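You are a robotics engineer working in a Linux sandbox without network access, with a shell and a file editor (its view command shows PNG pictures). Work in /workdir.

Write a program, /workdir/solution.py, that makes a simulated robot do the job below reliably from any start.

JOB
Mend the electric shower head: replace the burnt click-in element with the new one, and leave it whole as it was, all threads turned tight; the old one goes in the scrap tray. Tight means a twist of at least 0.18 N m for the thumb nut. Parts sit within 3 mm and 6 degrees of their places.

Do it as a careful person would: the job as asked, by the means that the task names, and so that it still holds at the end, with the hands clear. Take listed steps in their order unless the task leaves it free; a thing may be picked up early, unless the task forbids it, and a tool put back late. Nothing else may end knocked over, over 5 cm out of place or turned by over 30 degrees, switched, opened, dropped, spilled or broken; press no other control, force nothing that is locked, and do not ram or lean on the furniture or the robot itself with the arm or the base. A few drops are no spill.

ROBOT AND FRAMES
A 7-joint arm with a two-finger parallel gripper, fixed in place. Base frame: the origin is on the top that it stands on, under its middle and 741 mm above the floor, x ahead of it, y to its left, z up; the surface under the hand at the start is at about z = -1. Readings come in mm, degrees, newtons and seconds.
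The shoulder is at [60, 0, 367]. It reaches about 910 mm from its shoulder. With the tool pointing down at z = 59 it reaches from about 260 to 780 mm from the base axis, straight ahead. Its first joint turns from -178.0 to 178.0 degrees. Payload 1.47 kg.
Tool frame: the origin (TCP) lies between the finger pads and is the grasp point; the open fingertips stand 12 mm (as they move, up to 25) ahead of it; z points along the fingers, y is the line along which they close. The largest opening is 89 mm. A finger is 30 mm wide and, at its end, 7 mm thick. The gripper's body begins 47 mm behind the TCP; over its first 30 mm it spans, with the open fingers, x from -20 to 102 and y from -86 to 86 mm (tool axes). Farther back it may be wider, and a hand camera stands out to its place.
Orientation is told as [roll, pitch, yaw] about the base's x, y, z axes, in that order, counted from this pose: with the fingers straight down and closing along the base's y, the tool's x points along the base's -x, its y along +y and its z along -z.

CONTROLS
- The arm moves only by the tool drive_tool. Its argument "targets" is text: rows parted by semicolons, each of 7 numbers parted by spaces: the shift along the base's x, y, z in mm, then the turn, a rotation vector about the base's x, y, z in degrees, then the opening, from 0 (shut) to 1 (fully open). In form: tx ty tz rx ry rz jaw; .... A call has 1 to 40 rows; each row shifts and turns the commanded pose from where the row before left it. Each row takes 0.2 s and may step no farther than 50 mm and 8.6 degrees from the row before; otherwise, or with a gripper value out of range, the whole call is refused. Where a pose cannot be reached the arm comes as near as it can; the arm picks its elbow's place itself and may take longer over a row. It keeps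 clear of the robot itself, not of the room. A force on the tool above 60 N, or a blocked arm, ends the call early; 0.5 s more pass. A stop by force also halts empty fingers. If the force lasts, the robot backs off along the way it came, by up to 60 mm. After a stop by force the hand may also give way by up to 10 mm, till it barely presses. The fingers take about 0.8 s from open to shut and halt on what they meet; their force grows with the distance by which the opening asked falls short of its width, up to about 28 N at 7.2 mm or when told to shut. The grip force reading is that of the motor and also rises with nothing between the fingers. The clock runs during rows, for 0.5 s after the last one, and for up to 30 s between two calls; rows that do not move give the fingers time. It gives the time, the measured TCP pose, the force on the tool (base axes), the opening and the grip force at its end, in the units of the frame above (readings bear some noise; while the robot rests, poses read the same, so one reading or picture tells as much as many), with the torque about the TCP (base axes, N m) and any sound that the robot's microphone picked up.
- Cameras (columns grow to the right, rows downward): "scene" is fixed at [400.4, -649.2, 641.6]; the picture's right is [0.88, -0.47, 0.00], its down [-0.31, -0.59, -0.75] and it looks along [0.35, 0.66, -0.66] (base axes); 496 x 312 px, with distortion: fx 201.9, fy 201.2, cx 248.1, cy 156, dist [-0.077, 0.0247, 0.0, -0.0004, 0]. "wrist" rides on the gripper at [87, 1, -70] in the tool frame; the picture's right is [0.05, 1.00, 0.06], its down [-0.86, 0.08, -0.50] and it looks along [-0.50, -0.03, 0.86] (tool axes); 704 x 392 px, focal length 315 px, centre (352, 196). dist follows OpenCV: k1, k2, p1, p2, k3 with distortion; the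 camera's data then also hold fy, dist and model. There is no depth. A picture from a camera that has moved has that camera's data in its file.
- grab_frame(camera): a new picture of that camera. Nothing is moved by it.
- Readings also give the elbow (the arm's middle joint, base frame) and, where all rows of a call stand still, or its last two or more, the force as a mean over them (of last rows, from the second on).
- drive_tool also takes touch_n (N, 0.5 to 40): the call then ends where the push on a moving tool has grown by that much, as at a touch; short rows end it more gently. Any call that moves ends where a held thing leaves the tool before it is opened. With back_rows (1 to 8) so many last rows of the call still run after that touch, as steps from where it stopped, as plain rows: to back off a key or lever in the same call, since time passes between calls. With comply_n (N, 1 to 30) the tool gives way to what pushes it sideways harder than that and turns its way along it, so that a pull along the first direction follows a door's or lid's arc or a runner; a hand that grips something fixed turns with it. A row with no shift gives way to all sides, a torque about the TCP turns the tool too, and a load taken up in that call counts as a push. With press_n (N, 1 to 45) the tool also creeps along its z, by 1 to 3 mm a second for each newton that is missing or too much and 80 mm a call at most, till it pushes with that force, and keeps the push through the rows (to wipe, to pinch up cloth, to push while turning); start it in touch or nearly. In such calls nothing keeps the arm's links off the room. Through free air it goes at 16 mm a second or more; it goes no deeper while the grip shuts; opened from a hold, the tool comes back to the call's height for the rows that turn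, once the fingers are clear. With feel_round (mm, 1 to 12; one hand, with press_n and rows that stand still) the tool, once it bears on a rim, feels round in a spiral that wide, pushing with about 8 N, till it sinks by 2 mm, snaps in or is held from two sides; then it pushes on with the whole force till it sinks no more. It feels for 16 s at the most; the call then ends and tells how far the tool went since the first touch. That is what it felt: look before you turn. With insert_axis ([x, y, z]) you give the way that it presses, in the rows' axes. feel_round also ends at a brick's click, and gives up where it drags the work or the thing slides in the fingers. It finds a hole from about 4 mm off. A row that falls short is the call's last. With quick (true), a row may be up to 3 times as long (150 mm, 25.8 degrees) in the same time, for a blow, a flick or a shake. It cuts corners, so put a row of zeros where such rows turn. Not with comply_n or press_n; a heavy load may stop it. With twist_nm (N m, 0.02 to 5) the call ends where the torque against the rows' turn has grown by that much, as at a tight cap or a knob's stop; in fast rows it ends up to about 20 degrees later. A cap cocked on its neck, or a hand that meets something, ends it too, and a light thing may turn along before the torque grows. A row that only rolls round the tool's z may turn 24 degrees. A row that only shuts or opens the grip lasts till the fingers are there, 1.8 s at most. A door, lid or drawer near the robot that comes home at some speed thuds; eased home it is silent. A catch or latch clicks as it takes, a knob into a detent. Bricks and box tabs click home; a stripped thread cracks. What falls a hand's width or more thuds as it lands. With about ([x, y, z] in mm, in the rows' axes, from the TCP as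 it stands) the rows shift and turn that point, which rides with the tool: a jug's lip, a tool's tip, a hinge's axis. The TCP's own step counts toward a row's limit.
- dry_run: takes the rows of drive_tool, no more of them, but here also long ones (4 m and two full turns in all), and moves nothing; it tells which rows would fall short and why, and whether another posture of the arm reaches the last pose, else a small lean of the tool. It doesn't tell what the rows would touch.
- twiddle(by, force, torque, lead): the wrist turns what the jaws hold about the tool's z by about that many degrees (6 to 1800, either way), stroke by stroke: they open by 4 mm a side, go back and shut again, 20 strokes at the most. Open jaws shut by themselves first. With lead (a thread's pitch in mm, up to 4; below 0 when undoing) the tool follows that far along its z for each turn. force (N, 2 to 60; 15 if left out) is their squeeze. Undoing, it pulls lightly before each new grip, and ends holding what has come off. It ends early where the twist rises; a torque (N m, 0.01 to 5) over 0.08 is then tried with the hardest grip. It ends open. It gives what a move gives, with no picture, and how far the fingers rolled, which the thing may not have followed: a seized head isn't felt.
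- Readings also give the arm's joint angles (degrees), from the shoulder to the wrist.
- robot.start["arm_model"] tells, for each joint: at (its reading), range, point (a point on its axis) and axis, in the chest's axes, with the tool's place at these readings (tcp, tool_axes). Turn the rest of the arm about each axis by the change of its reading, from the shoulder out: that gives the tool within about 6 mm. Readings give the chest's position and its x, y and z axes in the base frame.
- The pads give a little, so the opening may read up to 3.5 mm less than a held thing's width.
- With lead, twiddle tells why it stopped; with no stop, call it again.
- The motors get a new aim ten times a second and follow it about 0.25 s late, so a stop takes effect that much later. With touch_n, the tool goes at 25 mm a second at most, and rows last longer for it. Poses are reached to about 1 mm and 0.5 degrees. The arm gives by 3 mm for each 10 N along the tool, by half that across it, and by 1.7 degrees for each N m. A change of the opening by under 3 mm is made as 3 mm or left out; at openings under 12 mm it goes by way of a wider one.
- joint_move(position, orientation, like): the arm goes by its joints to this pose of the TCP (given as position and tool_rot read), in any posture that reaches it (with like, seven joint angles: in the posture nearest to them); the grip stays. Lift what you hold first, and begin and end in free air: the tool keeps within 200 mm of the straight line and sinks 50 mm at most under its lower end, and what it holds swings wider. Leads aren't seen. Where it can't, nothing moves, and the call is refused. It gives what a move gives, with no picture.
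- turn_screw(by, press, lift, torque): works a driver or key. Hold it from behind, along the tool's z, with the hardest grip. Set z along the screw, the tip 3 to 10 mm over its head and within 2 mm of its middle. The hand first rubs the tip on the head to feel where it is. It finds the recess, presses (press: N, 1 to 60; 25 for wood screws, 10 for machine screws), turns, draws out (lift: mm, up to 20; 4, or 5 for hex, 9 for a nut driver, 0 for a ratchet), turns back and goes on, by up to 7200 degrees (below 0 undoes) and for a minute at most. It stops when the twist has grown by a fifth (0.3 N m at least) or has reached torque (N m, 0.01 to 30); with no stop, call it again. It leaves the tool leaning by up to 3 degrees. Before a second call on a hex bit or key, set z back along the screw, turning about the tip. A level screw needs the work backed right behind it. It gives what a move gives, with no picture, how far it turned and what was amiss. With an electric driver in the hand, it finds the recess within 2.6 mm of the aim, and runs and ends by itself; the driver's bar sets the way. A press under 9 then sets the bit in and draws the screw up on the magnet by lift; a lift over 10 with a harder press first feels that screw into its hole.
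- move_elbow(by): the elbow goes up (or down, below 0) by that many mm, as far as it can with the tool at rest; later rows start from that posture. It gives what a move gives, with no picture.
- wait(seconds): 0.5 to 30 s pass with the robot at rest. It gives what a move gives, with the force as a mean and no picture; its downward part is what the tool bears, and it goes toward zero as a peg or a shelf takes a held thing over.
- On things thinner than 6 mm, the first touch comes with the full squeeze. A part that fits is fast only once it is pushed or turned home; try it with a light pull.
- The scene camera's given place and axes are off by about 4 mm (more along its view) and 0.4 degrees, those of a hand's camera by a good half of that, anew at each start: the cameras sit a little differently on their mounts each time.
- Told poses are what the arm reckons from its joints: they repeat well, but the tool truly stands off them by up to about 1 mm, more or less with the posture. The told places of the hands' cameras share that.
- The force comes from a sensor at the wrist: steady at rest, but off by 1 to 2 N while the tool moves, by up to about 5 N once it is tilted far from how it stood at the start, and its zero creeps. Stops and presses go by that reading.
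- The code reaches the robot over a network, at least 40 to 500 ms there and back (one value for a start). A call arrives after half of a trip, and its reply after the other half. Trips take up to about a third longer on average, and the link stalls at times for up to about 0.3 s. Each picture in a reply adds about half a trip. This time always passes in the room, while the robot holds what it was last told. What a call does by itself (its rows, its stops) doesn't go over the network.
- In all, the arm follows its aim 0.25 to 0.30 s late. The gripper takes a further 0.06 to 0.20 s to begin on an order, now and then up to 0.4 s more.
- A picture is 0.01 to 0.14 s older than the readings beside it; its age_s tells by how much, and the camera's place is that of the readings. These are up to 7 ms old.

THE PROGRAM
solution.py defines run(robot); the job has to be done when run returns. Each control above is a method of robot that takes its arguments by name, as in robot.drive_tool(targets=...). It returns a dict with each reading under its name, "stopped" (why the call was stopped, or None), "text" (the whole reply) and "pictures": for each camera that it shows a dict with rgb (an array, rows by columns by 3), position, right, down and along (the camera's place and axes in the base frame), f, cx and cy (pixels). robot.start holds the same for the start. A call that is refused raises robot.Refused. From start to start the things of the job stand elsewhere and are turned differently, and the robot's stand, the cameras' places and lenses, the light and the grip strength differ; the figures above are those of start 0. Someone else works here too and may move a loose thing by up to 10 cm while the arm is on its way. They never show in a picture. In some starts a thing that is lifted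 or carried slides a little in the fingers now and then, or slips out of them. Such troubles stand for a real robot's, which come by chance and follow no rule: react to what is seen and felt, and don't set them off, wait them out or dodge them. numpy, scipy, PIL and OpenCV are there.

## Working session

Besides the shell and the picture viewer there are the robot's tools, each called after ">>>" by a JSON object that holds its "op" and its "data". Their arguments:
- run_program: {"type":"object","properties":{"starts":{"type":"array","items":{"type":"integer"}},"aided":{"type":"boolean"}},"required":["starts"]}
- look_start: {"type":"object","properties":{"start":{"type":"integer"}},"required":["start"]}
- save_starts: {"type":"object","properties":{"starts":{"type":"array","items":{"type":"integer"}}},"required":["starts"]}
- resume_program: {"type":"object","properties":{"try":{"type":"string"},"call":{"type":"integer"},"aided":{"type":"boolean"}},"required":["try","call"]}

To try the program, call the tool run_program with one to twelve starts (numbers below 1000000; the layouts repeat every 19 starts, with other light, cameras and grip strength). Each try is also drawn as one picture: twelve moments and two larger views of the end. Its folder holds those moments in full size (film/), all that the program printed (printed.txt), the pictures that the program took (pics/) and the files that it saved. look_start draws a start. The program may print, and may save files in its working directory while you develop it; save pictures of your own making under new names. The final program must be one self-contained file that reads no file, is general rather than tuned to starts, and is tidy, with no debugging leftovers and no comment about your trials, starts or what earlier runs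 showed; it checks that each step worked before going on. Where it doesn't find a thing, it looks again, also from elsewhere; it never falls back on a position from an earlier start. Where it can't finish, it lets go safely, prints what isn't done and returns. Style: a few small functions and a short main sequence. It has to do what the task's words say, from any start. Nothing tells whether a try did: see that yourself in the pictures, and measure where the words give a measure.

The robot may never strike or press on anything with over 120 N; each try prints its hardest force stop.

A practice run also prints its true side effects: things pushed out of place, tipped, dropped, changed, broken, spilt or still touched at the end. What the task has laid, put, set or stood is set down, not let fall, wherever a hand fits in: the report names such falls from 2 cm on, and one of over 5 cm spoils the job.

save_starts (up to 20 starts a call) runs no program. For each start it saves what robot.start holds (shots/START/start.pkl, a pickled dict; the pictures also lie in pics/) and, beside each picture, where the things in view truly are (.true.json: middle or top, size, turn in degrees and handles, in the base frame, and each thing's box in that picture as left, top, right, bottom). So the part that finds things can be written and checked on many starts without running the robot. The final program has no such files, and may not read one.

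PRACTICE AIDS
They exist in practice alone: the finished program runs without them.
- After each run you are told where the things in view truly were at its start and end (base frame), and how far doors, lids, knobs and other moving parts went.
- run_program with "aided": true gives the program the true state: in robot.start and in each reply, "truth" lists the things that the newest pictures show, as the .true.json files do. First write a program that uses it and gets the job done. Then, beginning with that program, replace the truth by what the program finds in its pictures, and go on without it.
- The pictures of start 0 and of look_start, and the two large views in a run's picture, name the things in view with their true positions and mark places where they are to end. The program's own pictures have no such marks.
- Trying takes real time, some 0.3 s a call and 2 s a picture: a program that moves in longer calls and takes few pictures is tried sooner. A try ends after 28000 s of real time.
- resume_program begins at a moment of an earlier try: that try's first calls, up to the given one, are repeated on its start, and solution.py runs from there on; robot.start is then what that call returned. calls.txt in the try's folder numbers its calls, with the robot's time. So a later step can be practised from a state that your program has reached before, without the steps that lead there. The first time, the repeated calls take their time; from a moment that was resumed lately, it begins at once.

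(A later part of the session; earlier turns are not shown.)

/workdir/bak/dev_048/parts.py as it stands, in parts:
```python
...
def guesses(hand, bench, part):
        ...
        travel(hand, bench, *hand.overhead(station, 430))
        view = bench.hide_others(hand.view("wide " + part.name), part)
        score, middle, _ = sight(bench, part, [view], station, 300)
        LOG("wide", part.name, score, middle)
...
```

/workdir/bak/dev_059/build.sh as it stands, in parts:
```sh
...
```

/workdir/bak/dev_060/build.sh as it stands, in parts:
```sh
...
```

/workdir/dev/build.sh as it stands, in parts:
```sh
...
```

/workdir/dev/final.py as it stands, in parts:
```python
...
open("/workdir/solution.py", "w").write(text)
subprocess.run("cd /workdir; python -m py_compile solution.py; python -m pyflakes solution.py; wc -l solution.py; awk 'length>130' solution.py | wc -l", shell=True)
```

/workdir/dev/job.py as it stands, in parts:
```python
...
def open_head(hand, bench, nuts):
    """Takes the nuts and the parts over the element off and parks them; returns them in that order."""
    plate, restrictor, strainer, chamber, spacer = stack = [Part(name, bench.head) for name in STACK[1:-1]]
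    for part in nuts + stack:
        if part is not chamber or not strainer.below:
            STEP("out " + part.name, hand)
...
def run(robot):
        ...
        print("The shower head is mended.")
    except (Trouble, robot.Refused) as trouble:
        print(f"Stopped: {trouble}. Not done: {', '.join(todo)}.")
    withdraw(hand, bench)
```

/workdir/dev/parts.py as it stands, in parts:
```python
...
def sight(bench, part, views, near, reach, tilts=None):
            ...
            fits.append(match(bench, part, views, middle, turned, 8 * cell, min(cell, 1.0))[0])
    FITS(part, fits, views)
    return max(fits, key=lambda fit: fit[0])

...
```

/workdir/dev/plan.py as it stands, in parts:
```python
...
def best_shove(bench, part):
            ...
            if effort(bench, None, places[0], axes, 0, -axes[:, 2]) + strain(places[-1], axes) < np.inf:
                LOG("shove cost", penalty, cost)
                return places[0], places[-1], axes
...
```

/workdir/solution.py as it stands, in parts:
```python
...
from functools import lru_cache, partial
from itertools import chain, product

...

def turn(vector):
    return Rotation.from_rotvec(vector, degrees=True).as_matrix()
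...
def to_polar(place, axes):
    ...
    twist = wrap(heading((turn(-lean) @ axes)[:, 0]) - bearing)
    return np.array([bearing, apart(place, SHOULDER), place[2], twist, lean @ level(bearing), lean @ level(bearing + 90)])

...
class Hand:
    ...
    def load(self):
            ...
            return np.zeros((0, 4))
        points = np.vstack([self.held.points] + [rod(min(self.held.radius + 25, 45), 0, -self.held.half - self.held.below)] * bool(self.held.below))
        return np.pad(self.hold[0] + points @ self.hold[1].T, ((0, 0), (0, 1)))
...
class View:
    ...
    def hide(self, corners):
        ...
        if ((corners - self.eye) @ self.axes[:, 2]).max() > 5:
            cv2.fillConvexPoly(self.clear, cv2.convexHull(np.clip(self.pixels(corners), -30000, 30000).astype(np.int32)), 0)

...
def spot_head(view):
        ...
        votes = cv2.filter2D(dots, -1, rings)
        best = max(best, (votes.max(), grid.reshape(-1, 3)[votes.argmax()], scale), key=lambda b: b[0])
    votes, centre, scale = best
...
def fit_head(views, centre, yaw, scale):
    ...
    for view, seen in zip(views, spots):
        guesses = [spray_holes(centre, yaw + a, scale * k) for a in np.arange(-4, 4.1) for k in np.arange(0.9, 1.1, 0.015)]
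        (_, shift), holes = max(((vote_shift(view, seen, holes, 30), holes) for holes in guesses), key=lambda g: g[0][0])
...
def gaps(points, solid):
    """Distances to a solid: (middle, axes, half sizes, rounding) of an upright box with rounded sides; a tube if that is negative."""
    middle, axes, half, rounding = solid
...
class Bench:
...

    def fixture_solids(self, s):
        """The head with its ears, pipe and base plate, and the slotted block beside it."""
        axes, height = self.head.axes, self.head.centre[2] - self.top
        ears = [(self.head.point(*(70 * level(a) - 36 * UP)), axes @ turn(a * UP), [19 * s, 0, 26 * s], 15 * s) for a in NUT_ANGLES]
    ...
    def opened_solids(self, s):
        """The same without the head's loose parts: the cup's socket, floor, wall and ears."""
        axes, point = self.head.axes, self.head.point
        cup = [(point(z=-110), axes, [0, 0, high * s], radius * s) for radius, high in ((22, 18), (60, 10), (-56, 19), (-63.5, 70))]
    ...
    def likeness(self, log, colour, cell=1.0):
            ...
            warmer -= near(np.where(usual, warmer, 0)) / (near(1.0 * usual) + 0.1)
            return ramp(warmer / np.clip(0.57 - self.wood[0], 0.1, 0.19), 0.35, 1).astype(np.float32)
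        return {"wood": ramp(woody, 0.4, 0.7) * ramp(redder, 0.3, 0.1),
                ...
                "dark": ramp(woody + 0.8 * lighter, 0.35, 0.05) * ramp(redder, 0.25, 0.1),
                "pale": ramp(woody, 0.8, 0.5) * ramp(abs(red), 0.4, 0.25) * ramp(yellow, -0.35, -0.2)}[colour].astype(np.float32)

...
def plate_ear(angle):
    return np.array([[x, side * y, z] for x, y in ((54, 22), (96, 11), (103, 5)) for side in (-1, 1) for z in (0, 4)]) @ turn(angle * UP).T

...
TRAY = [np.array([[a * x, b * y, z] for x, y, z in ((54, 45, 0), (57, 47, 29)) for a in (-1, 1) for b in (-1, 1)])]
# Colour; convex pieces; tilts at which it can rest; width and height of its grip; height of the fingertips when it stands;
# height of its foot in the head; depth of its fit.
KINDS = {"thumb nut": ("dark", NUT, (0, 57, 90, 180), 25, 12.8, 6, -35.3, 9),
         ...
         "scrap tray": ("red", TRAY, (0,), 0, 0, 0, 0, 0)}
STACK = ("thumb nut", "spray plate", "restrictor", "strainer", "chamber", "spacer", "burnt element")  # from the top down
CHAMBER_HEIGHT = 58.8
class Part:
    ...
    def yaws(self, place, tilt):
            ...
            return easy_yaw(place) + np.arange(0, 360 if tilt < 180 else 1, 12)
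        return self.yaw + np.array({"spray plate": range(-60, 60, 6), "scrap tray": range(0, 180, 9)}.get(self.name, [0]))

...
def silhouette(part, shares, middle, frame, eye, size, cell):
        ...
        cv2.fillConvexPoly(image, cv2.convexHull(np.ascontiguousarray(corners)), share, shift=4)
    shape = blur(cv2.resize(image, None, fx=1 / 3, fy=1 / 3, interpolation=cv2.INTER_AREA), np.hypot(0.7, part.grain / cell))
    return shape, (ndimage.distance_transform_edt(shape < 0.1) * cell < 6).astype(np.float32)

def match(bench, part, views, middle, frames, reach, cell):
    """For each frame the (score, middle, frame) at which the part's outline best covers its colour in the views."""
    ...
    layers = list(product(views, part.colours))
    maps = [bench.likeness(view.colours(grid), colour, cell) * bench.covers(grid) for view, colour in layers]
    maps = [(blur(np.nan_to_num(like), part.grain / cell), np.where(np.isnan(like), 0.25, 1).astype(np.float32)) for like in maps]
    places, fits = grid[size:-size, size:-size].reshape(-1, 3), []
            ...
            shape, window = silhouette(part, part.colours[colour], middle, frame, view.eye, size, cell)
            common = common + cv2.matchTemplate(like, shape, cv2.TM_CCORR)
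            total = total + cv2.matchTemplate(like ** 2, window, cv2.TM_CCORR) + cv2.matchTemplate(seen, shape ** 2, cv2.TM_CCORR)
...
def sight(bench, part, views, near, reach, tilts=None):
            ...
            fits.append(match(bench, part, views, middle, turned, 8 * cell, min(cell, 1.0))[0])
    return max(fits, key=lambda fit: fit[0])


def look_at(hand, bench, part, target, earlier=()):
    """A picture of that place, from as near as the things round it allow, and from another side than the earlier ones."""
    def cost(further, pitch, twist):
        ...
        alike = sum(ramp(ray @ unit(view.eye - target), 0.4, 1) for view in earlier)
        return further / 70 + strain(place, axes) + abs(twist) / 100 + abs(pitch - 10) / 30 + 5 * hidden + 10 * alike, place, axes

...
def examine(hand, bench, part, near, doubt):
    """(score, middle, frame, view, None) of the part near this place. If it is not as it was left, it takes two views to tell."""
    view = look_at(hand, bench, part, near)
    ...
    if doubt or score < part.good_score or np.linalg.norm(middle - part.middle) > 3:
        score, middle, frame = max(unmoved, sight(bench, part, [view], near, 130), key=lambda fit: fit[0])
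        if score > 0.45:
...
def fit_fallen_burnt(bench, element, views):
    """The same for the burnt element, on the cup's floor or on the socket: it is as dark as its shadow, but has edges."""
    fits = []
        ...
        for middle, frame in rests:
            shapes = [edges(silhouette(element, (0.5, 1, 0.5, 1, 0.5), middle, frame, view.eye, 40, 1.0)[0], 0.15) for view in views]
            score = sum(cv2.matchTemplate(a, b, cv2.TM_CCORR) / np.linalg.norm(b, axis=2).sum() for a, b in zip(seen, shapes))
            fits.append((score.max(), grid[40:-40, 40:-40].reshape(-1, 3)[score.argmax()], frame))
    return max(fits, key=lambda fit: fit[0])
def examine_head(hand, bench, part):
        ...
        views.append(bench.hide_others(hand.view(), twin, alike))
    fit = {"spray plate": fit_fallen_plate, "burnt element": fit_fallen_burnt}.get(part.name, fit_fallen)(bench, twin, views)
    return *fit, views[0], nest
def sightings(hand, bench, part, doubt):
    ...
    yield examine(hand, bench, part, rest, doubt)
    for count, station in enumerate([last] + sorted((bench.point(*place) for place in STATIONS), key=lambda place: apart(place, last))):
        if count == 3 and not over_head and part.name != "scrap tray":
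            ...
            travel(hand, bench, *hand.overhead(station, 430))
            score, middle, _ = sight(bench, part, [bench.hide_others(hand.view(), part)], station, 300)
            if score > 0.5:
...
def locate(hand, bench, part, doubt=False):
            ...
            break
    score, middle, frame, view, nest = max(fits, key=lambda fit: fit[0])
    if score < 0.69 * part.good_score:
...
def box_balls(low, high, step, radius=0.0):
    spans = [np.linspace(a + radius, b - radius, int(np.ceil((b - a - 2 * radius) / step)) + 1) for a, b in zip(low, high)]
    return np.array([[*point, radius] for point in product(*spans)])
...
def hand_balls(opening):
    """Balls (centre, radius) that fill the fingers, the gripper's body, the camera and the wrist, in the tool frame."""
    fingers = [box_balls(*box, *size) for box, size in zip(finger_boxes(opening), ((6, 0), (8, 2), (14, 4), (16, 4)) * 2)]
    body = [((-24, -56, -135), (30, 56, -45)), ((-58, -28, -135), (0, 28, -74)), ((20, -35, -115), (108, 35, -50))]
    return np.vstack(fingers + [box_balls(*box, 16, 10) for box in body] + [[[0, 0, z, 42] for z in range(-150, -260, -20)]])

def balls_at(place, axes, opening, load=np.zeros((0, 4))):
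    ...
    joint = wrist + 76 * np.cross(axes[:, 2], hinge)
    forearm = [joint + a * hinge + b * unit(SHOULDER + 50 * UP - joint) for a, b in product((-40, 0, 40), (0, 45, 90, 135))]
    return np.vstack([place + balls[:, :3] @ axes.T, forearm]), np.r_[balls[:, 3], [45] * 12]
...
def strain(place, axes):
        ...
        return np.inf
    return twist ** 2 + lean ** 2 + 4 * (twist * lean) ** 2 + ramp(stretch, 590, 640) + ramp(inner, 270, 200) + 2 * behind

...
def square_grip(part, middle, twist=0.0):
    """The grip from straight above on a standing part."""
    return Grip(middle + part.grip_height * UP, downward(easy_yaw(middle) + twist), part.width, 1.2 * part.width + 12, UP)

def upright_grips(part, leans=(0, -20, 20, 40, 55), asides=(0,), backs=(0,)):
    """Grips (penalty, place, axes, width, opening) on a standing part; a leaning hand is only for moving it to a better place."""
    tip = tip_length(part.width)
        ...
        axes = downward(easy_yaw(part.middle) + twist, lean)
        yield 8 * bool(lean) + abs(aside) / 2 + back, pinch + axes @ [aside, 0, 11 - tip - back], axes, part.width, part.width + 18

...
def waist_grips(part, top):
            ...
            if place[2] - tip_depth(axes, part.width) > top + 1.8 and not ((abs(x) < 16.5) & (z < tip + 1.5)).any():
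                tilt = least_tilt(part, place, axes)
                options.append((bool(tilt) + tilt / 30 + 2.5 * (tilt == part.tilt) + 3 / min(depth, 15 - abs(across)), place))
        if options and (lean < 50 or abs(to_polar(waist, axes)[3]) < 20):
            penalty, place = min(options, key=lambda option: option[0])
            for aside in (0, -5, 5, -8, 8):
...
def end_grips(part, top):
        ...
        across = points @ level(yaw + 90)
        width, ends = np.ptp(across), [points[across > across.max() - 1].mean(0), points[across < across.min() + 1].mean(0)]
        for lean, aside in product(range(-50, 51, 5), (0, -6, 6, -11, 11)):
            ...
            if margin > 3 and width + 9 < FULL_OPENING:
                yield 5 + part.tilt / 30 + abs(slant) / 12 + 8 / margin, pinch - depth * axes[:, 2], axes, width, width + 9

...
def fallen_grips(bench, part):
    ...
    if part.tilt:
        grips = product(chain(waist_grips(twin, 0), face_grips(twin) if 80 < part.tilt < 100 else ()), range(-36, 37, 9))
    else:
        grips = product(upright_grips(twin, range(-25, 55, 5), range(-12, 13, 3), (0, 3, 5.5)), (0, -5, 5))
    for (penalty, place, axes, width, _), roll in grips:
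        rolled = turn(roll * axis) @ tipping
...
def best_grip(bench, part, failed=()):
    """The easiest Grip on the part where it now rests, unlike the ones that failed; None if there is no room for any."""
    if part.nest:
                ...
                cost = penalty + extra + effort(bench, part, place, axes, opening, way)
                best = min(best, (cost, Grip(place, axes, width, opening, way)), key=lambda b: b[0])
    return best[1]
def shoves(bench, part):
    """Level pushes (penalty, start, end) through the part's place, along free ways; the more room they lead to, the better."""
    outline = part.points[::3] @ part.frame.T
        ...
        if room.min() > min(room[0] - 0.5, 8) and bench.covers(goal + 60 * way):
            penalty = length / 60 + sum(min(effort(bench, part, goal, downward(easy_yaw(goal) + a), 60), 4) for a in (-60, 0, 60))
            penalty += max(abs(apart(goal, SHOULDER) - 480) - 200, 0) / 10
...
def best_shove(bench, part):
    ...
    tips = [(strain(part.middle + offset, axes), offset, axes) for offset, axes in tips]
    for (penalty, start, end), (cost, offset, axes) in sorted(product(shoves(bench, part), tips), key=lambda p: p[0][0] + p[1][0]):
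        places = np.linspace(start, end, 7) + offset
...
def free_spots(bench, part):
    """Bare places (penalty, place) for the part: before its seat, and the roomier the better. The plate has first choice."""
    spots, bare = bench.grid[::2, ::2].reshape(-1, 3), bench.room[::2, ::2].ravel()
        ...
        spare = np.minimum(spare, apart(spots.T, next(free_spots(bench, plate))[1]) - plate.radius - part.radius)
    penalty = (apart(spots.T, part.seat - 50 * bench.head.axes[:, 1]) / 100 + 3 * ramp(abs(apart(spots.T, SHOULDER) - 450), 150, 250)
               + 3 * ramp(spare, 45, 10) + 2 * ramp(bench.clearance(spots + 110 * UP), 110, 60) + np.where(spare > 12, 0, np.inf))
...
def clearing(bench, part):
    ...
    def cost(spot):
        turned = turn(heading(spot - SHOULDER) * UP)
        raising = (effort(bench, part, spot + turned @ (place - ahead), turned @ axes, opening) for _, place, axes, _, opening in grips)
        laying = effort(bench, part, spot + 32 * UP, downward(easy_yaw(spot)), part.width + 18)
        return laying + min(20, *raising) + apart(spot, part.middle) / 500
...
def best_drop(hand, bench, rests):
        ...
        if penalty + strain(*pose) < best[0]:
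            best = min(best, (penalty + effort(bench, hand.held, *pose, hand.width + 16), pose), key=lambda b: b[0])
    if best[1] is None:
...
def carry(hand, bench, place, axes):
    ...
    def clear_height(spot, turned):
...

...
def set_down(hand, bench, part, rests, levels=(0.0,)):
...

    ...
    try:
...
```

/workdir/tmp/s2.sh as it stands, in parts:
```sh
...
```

```bash
cd /workdir && cp -r dev bak/dev_062 && cat > tmp/x.py <<'E'
exec(open('/workdir/tmp/ed.py').read())
def line(mod,start,new,n=1):
    """replace n lines beginning with the one that starts with `start`; new is indented alike"""
    p=f'/workdir/dev/{mod}.py'; L=open(p).read().split('\n')
    i=[k for k,l in enumerate(L) if l.lstrip().startswith(start)]; assert len(i)==1,(start,i); i=i[0]
    ind=L[i][:len(L[i])-len(L[i].lstrip())]
    L[i:i+n]=[ind+l if l else '' for l in new.split('\n')]
    open(p,'w').write('\n'.join(L))
line('hand','return np.array([bearing, apart','return np.array([bearing, apart(place, SHOULDER), place[2], twist, *level([bearing, bearing + 90]) @ lean])')
line('hand','points = np.vstack([self.held.points]','''part = self.held
points = np.vstack([part.points, rod(45, 0, -part.half - part.below)]) if part.below else part.points''')
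line('view','cv2.fillConvexPoly(self.clear','''pixels = np.clip(self.pixels(corners), -30000, 30000).astype(np.int32)
cv2.fillConvexPoly(self.clear, cv2.convexHull(pixels), 0)''')
line('head','guesses = [spray_holes','''guesses = [spray_holes(centre, yaw + a, scale * k) for a, k in product(range(-4, 5), np.arange(0.9, 1.1, 0.015))]
(_, shift), holes = max(((vote_shift(view, seen, guess, 30), guess) for guess in guesses), key=lambda g: g[0][0])'''.replace('''guesses = [spray_holes(centre, yaw + a, scale * k) for a, k in product(range(-4, 5), np.arange(0.9, 1.1, 0.015))]
(_, shift), holes = max(((vote_shift(view, seen, guess, 30), guess) for guess in guesses), key=lambda g: g[0][0])''','''guesses = product([centre], yaw + np.arange(-4, 5), scale * np.arange(0.9, 1.1, 0.015))
shifts = [(*vote_shift(view, seen, holes, 30), holes) for holes in starmap(spray_holes, guesses)]
_, shift, holes = highest(shifts)'''),2)
sub('hand','from itertools import chain, product','from itertools import chain, product, starmap',
'def turn(vector):','''def highest(scored):
    return max(scored, key=lambda item: item[0])


def lowest(costed):
    return min(costed, key=lambda item: item[0])


def turn(vector):''')
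sub('head','best = max(best, (votes.max(), grid.reshape(-1, 3)[votes.argmax()], scale), key=lambda b: b[0])','best = highest([best, (votes.max(), grid.reshape(-1, 3)[votes.argmax()], scale)])')
line('bench','"""Distances to a solid:','"""Distances to a solid: (middle, axes, half sizes, rounding) of an upright box; a tube if the rounding is negative."""'.replace('if the rounding is negative','if that is negative'))
line('bench','axes, height = self.head.axes, self.head.centre[2]','''axes, foot, height = self.head.axes, self.point(0, 0), self.head.centre[2] - self.top
return self.ears(70, -36, [19, 0, 26]) + [
    (foot, axes, [0, 0, height], 18 * s), (foot, axes, [0, 0, height - 20 * s], 64 * s),
    (self.point(0, 30), axes, [60, 90, 18], 15), (self.point(0, 100), axes, [30, 40, 70 * s], 0),
    (self.point(220, 50), axes, np.multiply([29, 24, 15], s), 0), ROBOT_STAND]''',5)
line('bench','axes, point = self.head.axes, self.head.point','''cup = [(self.head.point(z=-110), self.head.axes, [0, 0, height * s], radius * s)
       for radius, height in ((22, 18), (60, 10), (-56, 19), (-63.5, 70))]
return cup + self.ears(84, -44, [7, 0, 17]) + self.fixture[5:]''',4)
sub('bench','    def fixture_solids(self, s):','''    def ears(self, radius, z, half):
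        head, s = self.head, self.head.scale
        return [(head.point(*at(radius * level(a), z)), head.axes @ turn(a * UP), np.multiply(half, s), 15 * s)
                for a in NUT_ANGLES]

    def fixture_solids(self, s):''',
'}[colour].astype(np.float32)','}[colour]',', 0.35, 1).astype(np.float32)',', 0.35, 1)')
line('parts','return np.array([[x, side * y, z] for x, y in','''corners = [[x, side * y, z] for x, y in ((54, 22), (96, 11), (103, 5)) for side in (-1, 1) for z in (0, 4)]
return corners @ turn(angle * UP).T''')
line('parts','# Colour; convex pieces','''# Colour; convex pieces; tilts at which it can rest; width and height of its grip; height of the fingertips when it
# stands; height of its foot in the head; depth of its fit.''',2)
sub('parts','"burnt element")  # from the top down','"burnt element")  # from the top')
line('parts','return self.yaw + np.array({"spray plate"','''turns = {"spray plate": range(-60, 60, 6), "scrap tray": range(0, 180, 9)}
return self.yaw + np.array(turns.get(self.name, [0]))''')
line('parts','shape = blur(cv2.resize(image','''image = cv2.resize(image, None, fx=1 / 3, fy=1 / 3, interpolation=cv2.INTER_AREA)
shape = blur(image, np.hypot(0.7, part.grain / cell))''')
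line('parts','maps = [bench.likeness(','''maps = np.float32([bench.likeness(view.colours(grid), colour, cell) * bench.covers(grid) for view, colour in layers])
maps = [(blur(np.nan_to_num(like), part.grain / cell), np.float32(1 - 0.75 * np.isnan(like))) for like in maps]'''.replace('''np.float32([bench.likeness(view.colours(grid), colour, cell) * bench.covers(grid) for view, colour in layers])''','''[bench.likeness(view.colours(grid), colour, cell) * bench.covers(grid) for view, colour in layers]''').replace(''' for like in maps]''','''
        for like in np.float32(maps)]'''),2)
line('parts','common = common + cv2.matchTemplate','''common = common + overlap(like, shape)
total = total + overlap(like ** 2, window) + overlap(seen, shape ** 2)''',2)
sub('parts','def match(bench,','''def overlap(image, template):
    return cv2.matchTemplate(image, template, cv2.TM_CCORR)


def match(bench,''',
'    FITS(part, fits, views)\n    return max(fits, key=lambda fit: fit[0])','    FITS(part, fits, views)\n    return highest(fits)',
'max(unmoved, sight(bench, part, [view], near, 130), key=lambda fit: fit[0])','highest([unmoved, sight(bench, part, [view], near, 130)])',
'frame))\n    return max(fits, key=lambda fit: fit[0])','frame))\n    return highest(fits)',
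'nest = max(fits, key=lambda fit: fit[0])','nest = highest(fits)')
line('parts','"""A picture of that place','"""A picture of that place, from as near as the things round it allow, and unlike the earlier ones."""')
line('parts','return further / 70 + strain','''awkward = strain(place, axes) + abs(twist) / 100 + abs(pitch - 10) / 30
return further / 70 + awkward + 5 * hidden + 10 * alike, place, axes''')
line('parts','"""(score, middle, frame, view, None)','"""(score, middle, frame, view, None) of the part near this place; from two views, unless it is as it was left."""')
line('parts','"""The same for the burnt element','"""The same for the burnt element, in the cup or on the socket: it is as dark as its shadow, but has edges."""')
line('parts','shapes = [edges(silhouette(element','''shapes = [edges(silhouette(element, (0.5, 1, 0.5, 1, 0.5), middle, frame, view.eye, 40, 1.0)[0], 0.15)
          for view in views]
score = sum(overlap(a, b) / np.linalg.norm(b, axis=2).sum() for a, b in zip(seen, shapes))''',2)
line('parts','fit = {"spray plate": fit_fallen_plate','''fitter = {"spray plate": fit_fallen_plate, "burnt element": fit_fallen_burnt}.get(part.name, fit_fallen)
fit = fitter(bench, twin, views)''')
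line('parts','for count, station in enumerate([last]','''stations = sorted(starmap(bench.point, STATIONS), key=partial(apart, last))
for count, station in enumerate([last] + stations):''')
line('parts','score, middle, _ = sight(bench, part, [bench.h','''view = bench.hide_others(hand.view("wide " + part.name), part)
score, middle, _ = sight(bench, part, [view], station, 300)''')
line('plan','spans = [np.linspace(a + radius','''low, high = np.add(low, radius), np.subtract(high, radius)
spans = [np.linspace(a, b, int(np.ceil((b - a) / step)) + 1) for a, b in zip(low, high)]''')
line('plan','fingers = [box_balls(*box','''sizes = ((6, 0), (8, 2), (14, 4), (16, 4)) * 2
fingers = [box_balls(*box, *size) for box, size in zip(finger_boxes(opening), sizes)]''')
line('plan','return np.vstack(fingers + [box_balls','''wrist = [[0, 0, z, 42] for z in range(-150, -260, -20)]
return np.vstack([*fingers, *(box_balls(*box, 16, 10) for box in body), wrist])''')
line('plan','forearm = [joint + a * hinge','''to_elbow = unit(SHOULDER + 50 * UP - joint)
forearm = [joint + a * hinge + b * to_elbow for a, b in product((-40, 0, 40), (0, 45, 90, 135))]''')
line('plan','return twist ** 2 + lean ** 2','''near_limits = ramp(stretch, 590, 640) + ramp(inner, 270, 200) + 2 * behind
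return twist ** 2 + lean ** 2 + 4 * (twist * lean) ** 2 + near_limits''')
line('plan','return Grip(middle + part.grip_height','''axes = downward(easy_yaw(middle) + twist)
return Grip(middle + part.grip_height * UP, axes, part.width, 1.2 * part.width + 12, UP)''')
line('plan','"""Grips (penalty, place, axes, width, opening','"""Grips (penalty, place, axes, width, opening) on a standing part; leaning ones only move it to a better place."""')
line('plan','yield 8 * bool(lean) + abs(aside)','''place = pinch + axes @ [aside, 0, 11 - tip - back]
yield 8 * bool(lean) + abs(aside) / 2 + back, place, axes, part.width, part.width + 18''')
line('plan','tilt = least_tilt(part, place, axes)','''tilt, margin = least_tilt(part, place, axes), min(depth, 15 - abs(across))
options.append((bool(tilt) + tilt / 30 + 2.5 * (tilt == part.tilt) + 3 / margin, place))''',2)
line('plan','width, ends = np.ptp(across)','''width = np.ptp(across)
ends = [points[across > across.max() - 1].mean(0), points[across < across.min() + 1].mean(0)]''')
line('plan','yield 5 + part.tilt / 30','''penalty = 5 + part.tilt / 30 + abs(slant) / 12 + 8 / margin
yield penalty, pinch - depth * axes[:, 2], axes, width, width + 9''')
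line('plan','grips = product(chain(waist_grips(twin, 0)','''grips, rolls = chain(waist_grips(twin, 0), face_grips(twin) if 80 < part.tilt < 100 else ()), range(-36, 37, 9)''')
line('plan','grips = product(upright_grips(twin','''grips, rolls = upright_grips(twin, range(-25, 55, 5), range(-12, 13, 3), (0, 3, 5.5)), (0, -5, 5)''')
sub('plan','roll in grips:','roll in product(grips, rolls):',
'min(options, key=lambda option: option[0])','lowest(options)',
'min(best, (cost, Grip(place, axes, width, opening, way)), key=lambda b: b[0])','lowest([best, (cost, Grip(place, axes, width, opening, way))])',
'min(best, (penalty + effort(bench, hand.held, *pose, hand.width + 16), pose), key=lambda b: b[0])','lowest([best, (penalty + effort(bench, hand.held, *pose, hand.width + 16), pose)])')
line('plan','"""The easiest Grip on the part','"""The easiest Grip on the part where it now rests, unlike those that failed; None if there is no room for any."""')
line('plan','"""Level pushes (penalty','"""Level pushes (penalty, start, end) through the part, along free ways; the more room they lead to, the better."""')
line('plan','penalty = length / 60 + sum(min(effort','''grips = (effort(bench, part, goal, downward(easy_yaw(goal) + twist), 60) for twist in (-60, 0, 60))
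penalty = length / 60 + sum(min(cost, 4) for cost in grips)''')
line('plan','for (penalty, start, end), (cost, offset, axes','''options = sorted(product(shoves(bench, part), tips), key=lambda pair: pair[0][0] + pair[1][0])
for (penalty, start, end), (cost, offset, axes) in options:''')
line('plan','"""Bare places (penalty, place) for the part:','"""Bare places (penalty, place) for the part: before its seat, the roomier the better. The plate has first pick."""')
line('plan','penalty = (apart(spots.T, part.seat - 50','''penalty = apart(spots.T, part.seat - 50 * bench.head.axes[:, 1]) / 100 + np.where(spare > 12, 0, np.inf)
penalty += 3 * ramp(abs(apart(spots.T, SHOULDER) - 450), 150, 250)
penalty += 3 * ramp(spare, 45, 10) + 2 * ramp(bench.clearance(spots + 110 * UP), 110, 60)''',2)
line('plan','raising = (effort(bench, part, spot + turned','''raising = (effort(bench, part, spot + turned @ (place - ahead), turned @ axes, opening)
           for _, place, axes, _, opening in grips)''')
line('plan','return lowest_clear(floor, lambda z','''return lowest_clear(floor, lambda z: min(room_at(bench, at(spot, z), turned, hand.width, load=load)) > 22)''')
sub('plan','start, floor = (hand.aim, hand.aim_axes), min(hand.aim[2], place[2])','start, floor, load = (hand.aim, hand.aim_axes), min(hand.aim[2], place[2]), hand.load()')
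line('job','"""Lowers the part onto the easiest','"""Lowers the part onto the easiest of the rests till it bears, at one of `levels` above it, and lets go."""')
line('job','"""Grips the part where it sits in the head','"""Grips the part in its seat, higher up if the fingers meet it early; returns the place of that grip."""')
line('job','"""Rocks the strainer just over','"""Rocks the strainer just over its seat, till a chamber that clings to it has slid back and knocks no more.')
line('job','"""Brings the held part to bear at','"""Brings the held part to bear at `place`: it gives way for the last `depth` mm, and feels round if it sits up."""')
line('job','fits = [sight(bench, part, [bench.hide_others(','''views = [bench.hide_others(view, part) for view in views]
fits = [sight(bench, part, [view], view.points(view.centre, bench.top), 300) for view in views]''')
line('job','todo = ["open the head"','''todo = ["open the head", "scrap the burnt element", "fit the new element", "close the head", "tighten the nuts"]''')
E
python tmp/x.py && cat > tmp/lint.py <<'E'
import ast,builtins,symtable
src=open('/workdir/solution.py').read(); top=symtable.symtable(src,'s','exec')
G={s.get_name() for s in top.get_symbols() if s.is_assigned() or s.is_imported()}; used=set()
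def walk(t):
    for s in t.get_symbols():
        if s.is_referenced() and (s.is_global()): used.add(s.get_name()); 
        if s.is_global() and s.is_referenced() and s.get_name() not in G and not hasattr(builtins,s.get_name()): print('undefined',t.get_name(),s.get_name())
    for c in t.get_children(): walk(c)
walk(top)
tree=ast.parse(src)
names={n.id for n in ast.walk(tree) if isinstance(n,ast.Name) and isinstance(n.ctx,ast.Load)}
print('unused',G-names)
attrs={n.attr for n in ast.walk(tree) if isinstance(n,ast.Attribute) and isinstance(n.ctx,ast.Load)}
for c in tree.body:
    if isinstance(c,ast.ClassDef):
        print(c.name,[f.name for f in c.body if isinstance(f,ast.FunctionDef) and f.name not in attrs and f.name[0]!='_'],{n.attr for n in ast.walk(c) if isinstance(n,ast.Attribute) and isinstance(n.ctx,ast.Store)}-attrs)
for f in ast.walk(tree):
    if isinstance(f,ast.FunctionDef):
        st={n.id for n in ast.walk(f) if isinstance(n,ast.Name) and isinstance(n.ctx,ast.Store)}|{a.arg for a in f.args.args}
        ld={n.id for n in ast.walk(f) if isinstance(n,ast.Name) and isinstance(n.ctx,ast.Load)}
        if st-ld-{'_','self'}: print('unused local',f.name,st-ld-{'_','self'})
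E
sed -i 's/python -m pyflakes solution.py;/python tmp\/lint.py;/; s/length>130/length>120/' dev/final.py; python dev/final.py; awk 'length>120' solution.py
```

```text
unused {'run'}
Trouble [] set()
Missed [] set()
Blocked [] set()
NotFound [] set()
Arm [] set()
Hand [] set()
View [] set()
Head [] set()
Bench [] set()
Part [] set()
unused local fit_fallen_plate {'bench'}
unused local best_shove {'penalty'}
unused local open_head {'restrictor', 'plate', 'spacer'}
1600 solution.py
0
```

```bash
cd /workdir && cat > tmp/x2.py <<'E'
exec(open('/workdir/tmp/ed.py').read())
sub('plan','for (penalty, start, end), (cost, offset, axes) in options','for (_, start, end), (cost, offset, axes) in options','LOG("shove cost", penalty, cost)','LOG("shove cost", cost)')
sub('job','''    plate, restrictor, strainer, chamber, spacer = stack = [Part(name, bench.head) for name in STACK[1:-1]]
''','''    stack = [Part(name, bench.head) for name in STACK[1:-1]]
    strainer, chamber = stack[2:4]
''','except (Trouble, robot.Refused) as trouble:\n','except Exception as trouble:\n        LOG(__import__("traceback").format_exc() if not isinstance(trouble, Trouble) else "")\n')
E
python tmp/x2.py; sed -n '/^def line/,/open(p,.w.)/p' tmp/x.py >> tmp/ed.py; python tmp/t97.py | grep cost; python tmp/t89.py | tail -3; sh dev/build.sh
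```

```text
grip cost spacer inf
grip cost spacer 13.529052928483264
grip cost spacer 15.006738139941467
grip cost spacer inf
/workdir/runs/061_start187/v015_look_new_element.pkl 0.8206823 (np.float32(0.8206823), array([687.25,  58.  ,  10.95]))
/workdir/runs/061_start187/v016_look_new_element.pkl 0.8048309 (np.float32(0.8408105), array([707.5 ,  70.5 ,  21.94]))
/workdir/runs/061_start187/v017_look_new_element.pkl 0.85548043 (np.float32(0.85548043), array([688.25,  57.5 ,  10.95]))
1669 ../solution.py
```

>>> {"op": "run_program", "data": {"starts": [190,192,193,194,195,196,197,198,199,200,201,203], "aided": true}}

```text
start 190: the program ran to its end; ended at 1125 s after 606 calls; force stops 0; side effects: none; picture: runs/063_start190/film.png
truly, at the start (base frame, mm): spray plate middle [458.0, 193.0, 113.0], turned 14.0 degrees; new element middle [575.0, -9.0, 12.0], turned -66.0 degrees; thumb nut middle [475.0, 124.0, 108.0], turned 142.0 degrees; thumb nut middle [518.0, 274.0, 108.0], turned 14.0 degrees; thumb nut middle [367.0, 237.0, 108.0], turned -135.0 degrees; scrap tray top [270.0, 131.0, 3.0], turned 17.0 degrees; scrap tray middle [270.0, 131.0, 14.0], turned 17.0 degrees; leaflet middle [485.0, 507.0, 129.0], turned 20.0 degrees
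truly, at the end (base frame, mm): spray plate middle [458.0, 193.0, 112.0], turned 14.0 degrees; thumb nut middle [475.0, 124.0, 108.0], turned 93.0 degrees; thumb nut middle [518.0, 274.0, 108.0], turned -161.0 degrees; thumb nut middle [367.0, 237.0, 108.0], turned 175.0 degrees; burnt click-in element middle [272.0, 133.0, 28.0], turned 0.0 degrees; scrap tray top [270.0, 131.0, 3.0], turned 17.0 degrees; scrap tray middle [270.0, 131.0, 14.0], turned 17.0 degrees; leaflet middle [485.0, 507.0, 129.0], turned 20.0 degrees

start 192: the program ran to its end; ended at 1270 s after 602 calls; force stops 0; side effects: none; picture: runs/063_start192/film.png
truly, at the start (base frame, mm): spray plate middle [426.0, 252.0, 115.0], turned 9.0 degrees; new element middle [607.0, 308.0, 6.0], turned 29.0 degrees; thumb nut middle [438.0, 175.0, 112.0], turned -84.0 degrees; thumb nut middle [499.0, 336.0, 111.0], turned -31.0 degrees; thumb nut middle [329.0, 308.0, 110.0], turned 9.0 degrees; scrap tray top [266.0, 329.0, -4.0], turned -2.0 degrees; scrap tray middle [266.0, 329.0, 7.0], turned -2.0 degrees
truly, at the end (base frame, mm): spray plate middle [426.0, 252.0, 115.0], turned 9.0 degrees; thumb nut middle [438.0, 175.0, 110.0], turned 21.0 degrees; thumb nut middle [499.0, 336.0, 110.0], turned -153.0 degrees; thumb nut middle [329.0, 308.0, 110.0], turned 100.0 degrees; burnt click-in element middle [266.0, 332.0, 24.0], turned 90.0 degrees; scrap tray top [266.0, 329.0, -4.0], turned -2.0 degrees; scrap tray middle [266.0, 329.0, 7.0], turned -2.0 degrees; leaflet middle [362.0, 584.0, 128.0], turned 2.0 degrees

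start 193: the program ran to its end; ended at 42 s after 25 calls; force stops 0; side effects: none; picture: runs/063_start193/film.png
truly, at the start (base frame, mm): spray plate middle [199.0, -395.0, 111.0], turned -87.0 degrees; new element middle [185.0, -529.0, 5.0], turned 147.0 degrees; thumb nut middle [124.0, -399.0, 105.0], turned -87.0 degrees; thumb nut middle [272.0, -473.0, 105.0], turned -87.0 degrees; thumb nut middle [262.0, -308.0, 107.0], turned -65.0 degrees; scrap tray top [206.0, -120.0, -5.0], turned -79.0 degrees
truly, at the end (base frame, mm): spray plate middle [199.0, -395.0, 111.0], turned -87.0 degrees; new element middle [185.0, -529.0, 5.0], turned 147.0 degrees; thumb nut middle [124.0, -399.0, 105.0], turned -87.0 degrees; thumb nut middle [272.0, -473.0, 105.0], turned -87.0 degrees; thumb nut middle [262.0, -308.0, 107.0], turned -65.0 degrees; scrap tray top [206.0, -120.0, -5.0], turned -79.0 degrees; scrap tray middle [206.0, -120.0, 5.0], turned -79.0 degrees; leaflet middle [492.0, -437.0, 131.0], turned -99.0 degrees

start 194: the program ran to its end; ended at 1243 s after 610 calls; force stops 0; side effects: none; picture: runs/063_start194/film.png
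truly, at the start (base frame, mm): spray plate middle [452.0, -238.0, 121.0], turned 170.0 degrees; new element middle [247.0, -161.0, 13.0], turned 120.0 degrees; thumb nut middle [466.0, -162.0, 117.0], turned 180.0 degrees; thumb nut middle [357.0, -292.0, 117.0], turned -178.0 degrees; thumb nut middle [523.0, -322.0, 116.0], turned 170.0 degrees; scrap tray top [680.0, -212.0, 3.0], turned -164.0 degrees
truly, at the end (base frame, mm): spray plate middle [453.0, -238.0, 121.0], turned 170.0 degrees; thumb nut middle [466.0, -162.0, 116.0], turned -82.0 degrees; thumb nut middle [357.0, -292.0, 116.0], turned -74.0 degrees; thumb nut middle [523.0, -322.0, 116.0], turned 154.0 degrees; burnt click-in element middle [683.0, -212.0, 30.0], turned -180.0 degrees; scrap tray top [680.0, -212.0, 3.0], turned -164.0 degrees; leaflet middle [429.0, -561.0, 136.0], turned 176.0 degrees; scrap tray middle [680.0, -212.0, 14.0], turned -164.0 degrees

start 195: the program ran to its end; ended at 1268 s after 617 calls; force stops 0; side effects: none; picture: runs/063_start195/film.png
truly, at the start (base frame, mm): spray plate middle [518.0, -40.0, 104.0], turned -11.0 degrees; new element middle [661.0, -49.0, 4.0], turned 66.0 degrees; thumb nut middle [504.0, -109.0, 100.0], turned -17.0 degrees; thumb nut middle [606.0, 8.0, 99.0], turned -11.0 degrees; thumb nut middle [454.0, 37.0, 100.0], turned -127.0 degrees; scrap tray top [308.0, 33.0, -5.0], turned 27.0 degrees
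truly, at the end (base frame, mm): spray plate middle [518.0, -41.0, 104.0], turned -11.0 degrees; thumb nut middle [504.0, -109.0, 99.0], turned 170.0 degrees; thumb nut middle [606.0, 8.0, 99.0], turned 47.0 degrees; thumb nut middle [454.0, 37.0, 99.0], turned 41.0 degrees; burnt click-in element middle [308.0, 35.0, 20.0], turned 0.0 degrees; scrap tray top [308.0, 33.0, -5.0], turned 27.0 degrees; leaflet middle [531.0, 269.0, 115.0], turned -7.0 degrees; scrap tray middle [308.0, 33.0, 6.0], turned 27.0 degrees

start 196: the program ran to its end; ended at 1118 s after 566 calls; force stops 0; side effects: none; picture: runs/063_start196/film.png
truly, at the start (base frame, mm): spray plate middle [469.0, -106.0, 114.0], turned -30.0 degrees; new element middle [617.0, -230.0, 10.0], turned -15.0 degrees; thumb nut middle [432.0, -170.0, 110.0], turned 30.0 degrees; thumb nut middle [574.0, -88.0, 110.0], turned -48.0 degrees; thumb nut middle [432.0, -7.0, 109.0], turned -30.0 degrees; scrap tray top [352.0, 72.0, 0.0], turned -130.0 degrees; leaflet middle [631.0, 134.0, 133.0], turned -31.0 degrees; scrap tray middle [352.0, 72.0, 11.0], turned -130.0 degrees
truly, at the end (base frame, mm): spray plate middle [469.0, -106.0, 114.0], turned -30.0 degrees; thumb nut middle [432.0, -170.0, 109.0], turned 166.0 degrees; thumb nut middle [574.0, -88.0, 109.0], turned 73.0 degrees; thumb nut middle [432.0, -7.0, 109.0], turned 8.0 degrees; burnt click-in element middle [352.0, 72.0, 27.0], turned -15.0 degrees; scrap tray top [352.0, 72.0, 0.0], turned -130.0 degrees; scrap tray middle [352.0, 72.0, 11.0], turned -130.0 degrees; leaflet middle [631.0, 134.0, 133.0], turned -31.0 degrees

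start 197: the program ran to its end; ended at 1213 s after 638 calls; force stops 0; side effects: none; picture: runs/063_start197/film.png
truly, at the start (base frame, mm): spray plate middle [594.0, 172.0, 118.0], turned 0.0 degrees; new element middle [808.0, 335.0, 11.0], turned -37.0 degrees; thumb nut middle [593.0, 96.0, 114.0], turned -120.0 degrees; thumb nut middle [678.0, 241.0, 113.0], turned -132.0 degrees; thumb nut middle [510.0, 242.0, 114.0], turned -15.0 degrees; scrap tray top [369.0, 166.0, 1.0], turned -158.0 degrees
truly, at the end (base frame, mm): spray plate middle [594.0, 172.0, 118.0], turned -1.0 degrees; thumb nut middle [593.0, 96.0, 113.0], turned -132.0 degrees; thumb nut middle [678.0, 241.0, 113.0], turned 73.0 degrees; thumb nut middle [510.0, 242.0, 113.0], turned -145.0 degrees; burnt click-in element middle [372.0, 166.0, 28.0], turned 16.0 degrees; scrap tray top [369.0, 166.0, 1.0], turned -158.0 degrees; leaflet middle [504.0, 488.0, 140.0], turned -2.0 degrees; scrap tray middle [369.0, 166.0, 11.0], turned -158.0 degrees

start 198: the program ran to its end; ended at 1422 s after 662 calls; force stops 0; side effects: none; picture: runs/063_start198/film.png
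truly, at the start (base frame, mm): spray plate middle [432.0, -79.0, 116.0], turned -35.0 degrees; new element middle [489.0, -164.0, 7.0], turned 36.0 degrees; thumb nut middle [388.0, -144.0, 112.0], turned 14.0 degrees; thumb nut middle [544.0, -70.0, 112.0], turned 7.0 degrees; thumb nut middle [402.0, 28.0, 112.0], turned -162.0 degrees; scrap tray top [245.0, 37.0, -3.0], turned 151.0 degrees; leaflet middle [596.0, 175.0, 130.0], turned -47.0 degrees; scrap tray middle [245.0, 37.0, 8.0], turned 151.0 degrees
truly, at the end (base frame, mm): spray plate middle [433.0, -80.0, 116.0], turned -35.0 degrees; thumb nut middle [388.0, -144.0, 111.0], turned 16.0 degrees; thumb nut middle [544.0, -70.0, 111.0], turned 1.0 degrees; thumb nut middle [402.0, 28.0, 111.0], turned 70.0 degrees; burnt click-in element middle [266.0, 24.0, 25.0], turned 14.0 degrees; scrap tray top [246.0, 37.0, -3.0], turned 151.0 degrees; leaflet middle [596.0, 175.0, 130.0], turned -47.0 degrees; scrap tray middle [246.0, 37.0, 8.0], turned 151.0 degrees

start 199: the program ran to its end; ended at 1266 s after 634 calls; force stops 0; side effects: none; picture: runs/063_start199/film.png
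truly, at the start (base frame, mm): spray plate middle [523.0, 69.0, 110.0], turned -12.0 degrees; new element middle [710.0, 181.0, 11.0], turned 53.0 degrees; thumb nut middle [509.0, 1.0, 106.0], turned 26.0 degrees; thumb nut middle [610.0, 116.0, 106.0], turned -63.0 degrees; thumb nut middle [460.0, 146.0, 105.0], turned -12.0 degrees; scrap tray top [345.0, 117.0, 2.0], turned -2.0 degrees; scrap tray middle [345.0, 117.0, 13.0], turned -2.0 degrees
truly, at the end (base frame, mm): spray plate middle [522.0, 69.0, 110.0], turned -12.0 degrees; thumb nut middle [509.0, 1.0, 105.0], turned 105.0 degrees; thumb nut middle [610.0, 116.0, 105.0], turned 80.0 degrees; thumb nut middle [460.0, 146.0, 105.0], turned -166.0 degrees; burnt click-in element middle [346.0, 118.0, 27.0], turned 30.0 degrees; scrap tray top [345.0, 117.0, 2.0], turned -2.0 degrees; scrap tray middle [345.0, 117.0, 13.0], turned -2.0 degrees; leaflet middle [570.0, 385.0, 139.0], turned -9.0 degrees

start 200: the program ran to its end; ended at 1333 s after 636 calls; force stops 0; side effects: none; picture: runs/063_start200/film.png
truly, at the start (base frame, mm): spray plate middle [575.0, 106.0, 119.0], turned -5.0 degrees; new element middle [862.0, 129.0, 14.0], turned -135.0 degrees; thumb nut middle [569.0, 31.0, 114.0], turned -5.0 degrees; thumb nut middle [663.0, 168.0, 114.0], turned -5.0 degrees; thumb nut middle [498.0, 181.0, 116.0], turned -93.0 degrees; scrap tray top [385.0, 214.0, 4.0], turned 51.0 degrees
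truly, at the end (base frame, mm): spray plate middle [575.0, 106.0, 119.0], turned -5.0 degrees; thumb nut middle [569.0, 31.0, 114.0], turned 127.0 degrees; thumb nut middle [663.0, 168.0, 114.0], turned 157.0 degrees; thumb nut middle [498.0, 181.0, 114.0], turned 59.0 degrees; burnt click-in element middle [385.0, 215.0, 31.0], turned 15.0 degrees; scrap tray top [385.0, 215.0, 4.0], turned 51.0 degrees; scrap tray middle [385.0, 215.0, 15.0], turned 51.0 degrees; leaflet middle [701.0, 419.0, 123.0], turned 0.0 degrees

start 201: the program ran to its end; ended at 1153 s after 613 calls; force stops 0; side effects: none; picture: runs/063_start201/film.png
truly, at the start (base frame, mm): spray plate middle [433.0, 69.0, 111.0], turned -15.0 degrees; new element middle [467.0, -39.0, 11.0], turned 148.0 degrees; thumb nut middle [415.0, 1.0, 106.0], turned -15.0 degrees; thumb nut middle [523.0, 111.0, 106.0], turned -15.0 degrees; thumb nut middle [374.0, 150.0, 107.0], turned -153.0 degrees; scrap tray top [202.0, 208.0, 2.0], turned -1.0 degrees
truly, at the end (base frame, mm): spray plate middle [432.0, 69.0, 111.0], turned -15.0 degrees; thumb nut middle [415.0, 1.0, 106.0], turned 81.0 degrees; thumb nut middle [523.0, 111.0, 106.0], turned 74.0 degrees; thumb nut middle [374.0, 150.0, 106.0], turned 172.0 degrees; burnt click-in element middle [204.0, 209.0, 27.0], turned -15.0 degrees; scrap tray top [202.0, 208.0, 2.0], turned -1.0 degrees; scrap tray middle [202.0, 208.0, 13.0], turned -1.0 degrees; leaflet middle [436.0, 424.0, 140.0], turned -18.0 degrees

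start 203: the program ran to its end; ended at 1254 s after 666 calls; force stops 0; side effects: none; picture: runs/063_start203/film.png
truly, at the start (base frame, mm): spray plate middle [515.0, 354.0, 113.0], turned 13.0 degrees; new element middle [765.0, 407.0, 10.0], turned 57.0 degrees; thumb nut middle [532.0, 284.0, 108.0], turned 129.0 degrees; thumb nut middle [577.0, 437.0, 109.0], turned 127.0 degrees; thumb nut middle [421.0, 400.0, 108.0], turned 13.0 degrees; scrap tray top [321.0, 287.0, 1.0], turned 111.0 degrees; scrap tray middle [321.0, 287.0, 11.0], turned 111.0 degrees
truly, at the end (base frame, mm): spray plate middle [514.0, 353.0, 113.0], turned 13.0 degrees; thumb nut middle [532.0, 284.0, 108.0], turned -84.0 degrees; thumb nut middle [577.0, 437.0, 108.0], turned 126.0 degrees; thumb nut middle [421.0, 400.0, 108.0], turned 132.0 degrees; burnt click-in element middle [321.0, 288.0, 26.0], turned 18.0 degrees; scrap tray top [322.0, 287.0, 1.0], turned 111.0 degrees; leaflet middle [338.0, 622.0, 133.0], turned 10.0 degrees; scrap tray middle [322.0, 287.0, 11.0], turned 111.0 degrees
```

```bash
cd /workdir; cp -r dev bak/dev_063; sh tmp/s2.sh 063; echo; cut -c1-210 runs/063_start193/log.txt | tail -16
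```

```text
 
 start190; knocks 10 10.5; 
 start192; knocks 4 0.2; 
 start193; Stopped: out of reach. Not done: open the head, scrap the burnt elemen; 
 start194; knocks 4 0.31; 
 start195; SLIP; knocks 7 8.99; 
 start196; knocks 4 0.39; 
 start197; knocks 4 0.7; chamber does not sit right; 
 start198; knocks 80 13.65; 
 start199; knocks 5 4.97; 
 start200; knocks 4 0.22; 
 start201; SLIP; knocks 7 11.65; 
 start203; 2 SLIP; knocks 12 8.28; SLIP;
063_start195 out spray t432.9 row 4 n25  at 525.8 -44.8 200.5 -> SEEN 26 spray plate 1.00  tilt 0 way 0 from last 23.8 true 0
063_start201 stand 107.2 t150.0 row 5 n5  at 521.5 -181.0 72.6 -> SEEN 26 new element 0.87  tilt 94 way 144 from last 27.3 true 95
063_start203 stand 97.2 t113.6 row 5 n5  at 763.3 405.4 69.3 -> SEEN 20 new element 0.88  tilt 94 way 58 from last 20.4 true 95
063_start203 out thumb t267.6 row 21 n22  at 653.6 69.4 55.6 -> SEEN 31 thumb nut 0.99  tilt 90 way 135 from last 49.0 true 90
063_start203 back thumb t1106.6 row 15 n22  at 574.8 230.8 158.2 -> SEEN 90 thumb nut 1.00  tilt 0 way 0 from last 5.6 true 0

  m t 9.0 n 4  p 111.5 -413.3 220.9 d 1.0 -0.0 1.2 tw 15 ln 0 F 0.0 -0.1 0.1 Tz 0.0 w 88.7 j -94 -1 11 137 0 44 -15  
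  m t 11.8 n 5  p 284.8 -342.2 218.7 d -1.6 -0.8 -1.0 tw -11 ln 0 F 0.0 0.0 -0.2 Tz 0.0 w 88.7 j -78 -2 21 138 1 44 10  
  m t 14.2 n 3  p 207.1 -395.3 218.6 d 0.7 0.8 -0.4 tw 2 ln 15 F 0.0 0.0 -0.1 Tz 0.01 w 88.7 j -88 11 20 121 -5 64 2  
  m t 17.8 n 13  p 198.4 -423.8 191.1 d 0.7 0.8 -1.1 tw 104 ln 0 F -0.2 -0.1 -0.1 Tz 0.0 w 88.7 j -100 9 28 132 -6 40 -100  
  m t 23.5 n 24  p 253.3 -373.5 191.7 d -0.2 -0.2 -0.5 tw -106 ln 0 F 0.1 -0.2 -0.2 Tz 0.0 w 88.7 j -74 3 12 138 -1 39 107  
fit_head [ 219.4  -393.71  131.97   33.45    1.07    1.58    0.79    0.99   -0.09   -0.     -0.02] [78, 74, 74, 73, 76, 78] 0.18
  m t 27.8 n 12  p 219.0 -393.9 175.7 d -0.4 -0.2 -1.3 tw -0 ln 0 F 0.1 -0.2 0.1 Tz 0.0 w 0.0 j -79 6 11 137 -2 36 2  
  m t 28.7 n 1  p 219.1 -393.9 175.8 d -0.2 -0.2 -0.9 tw -0 ln 0 F 0.1 -0.1 0.0 Tz 0.0 w 0.0 j -79 6 11 137 -2 36 2  
  m t 33.9 n 28 touch=2 p 219.4 -394.1 156.1 d 0.1 -0.4 0.0 tw -0 ln 0 F -0.1 -0.1 0.4 Tz 0.01 w 0.0 j -78 9 10 138 -3 33 2 TOUCH 22 
  m t 35.6 n 5  p 219.2 -393.1 336.0 d -0.1 0.6 -0.1 tw -0 ln 0 F 0.2 0.0 -0.3 Tz 0.0 w 0.0 j -76 -9 8 125 1 64 -1  
HEAD [ 219.4  -393.71  131.5 ] -86.55109208323859 1.06922332836649
  m t 38.5 n 7  p 297.8 -192.2 342.0 d -0.1 -0.3 0.6 tw 5 ln 11 F 0.2 -0.2 0.2 Tz 0.0 w 88.7 j -58 -45 15 153 15 60 -18  
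  m t 40.6 n 10  p 253.5 -236.0 342.0 d 0.0 0.0 0.0 tw 5 ln 11 F -0.2 -0.2 0.1 Tz 0.0 w 88.7 j -58 -44 6 154 7 59 -11 out of reach, approached as far as the arm can: row 2 (row 2: the arm would meet the robot's

Stopped: out of reach. Not done: open the head, scrap the burnt element, fit the new element, close the head, tighten the nuts.
  m t 41.5 n 1  p 253.6 -236.0 342.1 d 0.1 0.0 0.1 tw 5 ln 11 F -0.2 0.1 0.2 Tz -0.01 w 88.7 j -58 -44 6 154 7 59 -11  
```

```bash
cd /workdir && grep -h "out of reach," runs/063_start193/log.txt | sed 's/.*out of reach/oor/'; for r in 039 040 041 045 053 054 059 060 061 062 063; do grep -H "out of reach,\|REFUSED" runs/${r}_*/log.txt | cut -c1-250 | sed 's/ d [-0-9. ]*tw/ tw/; s/F [-0-9. ]*Tz [-0-9.]* //; s/out of reach, approached as far as the arm can//'; done | head; cat > tmp/t98.py <<'E'
exec(open('/workdir/tmp/c.py').read())
import re
R=[]
for d in sorted(glob.glob('/workdir/runs/06[013]_*')):
    L=open(d+'/log.txt').read().split('HEAD')[1].split('\n')[1:5]
    for l in L:
        m=re.search(r' p (\S+) (\S+) (\S+) .* ln (\S+) .* j (.*?)  ',l)
        if m: R.append((round(float(apart([float(m[1]),float(m[2])],SHOULDER))),m[3],m[4],m[5],d[-7:]))
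for r in sorted(R)[:8]: print(r)
E
python tmp/t98.py
```

```text
oor, approached as far as the arm can: row 2 (row 2: the arm would meet the robot's body; short by 14.0 mm and 3.0 degree 
runs/040_start107/log.txt:REFUSED
runs/041_start120/log.txt:REFUSED
runs/041_start120/log.txt:REFUSED
runs/041_start120/log.txt:REFUSED
runs/041_start120/log.txt:REFUSED
runs/041_start120/log.txt:REFUSED
runs/041_start120/log.txt:REFUSED
runs/041_start120/log.txt:REFUSED
runs/053_start137/log.txt:REFUSED
runs/053_start137/log.txt:REFUSED
(287, '357.7', '5', '-31 -44 -15 148 -12 71 11', 'tart198')
(293, '361.1', '8', '28 -46 16 150 14 68 -13', 'tart170')
(295, '340.4', '10', '34 -46 10 155 8 61 -3', 'tart186')
(296, '343.8', '11', '18 -47 11 155 10 61 -8', 'tart198')
(298, '345.4', '11', '15 -46 4 155 4 60 -5', 'tart177')
(299, '343.5', '12', '-22 -51 -24 155 -23 63 18', 'tart177')
(305, '344.6', '13', '2 -46 0 156 -1 57 4', 'tart175')
(306, '339.4', '9', '8 -42 3 153 1 60 5', 'tart192')
```

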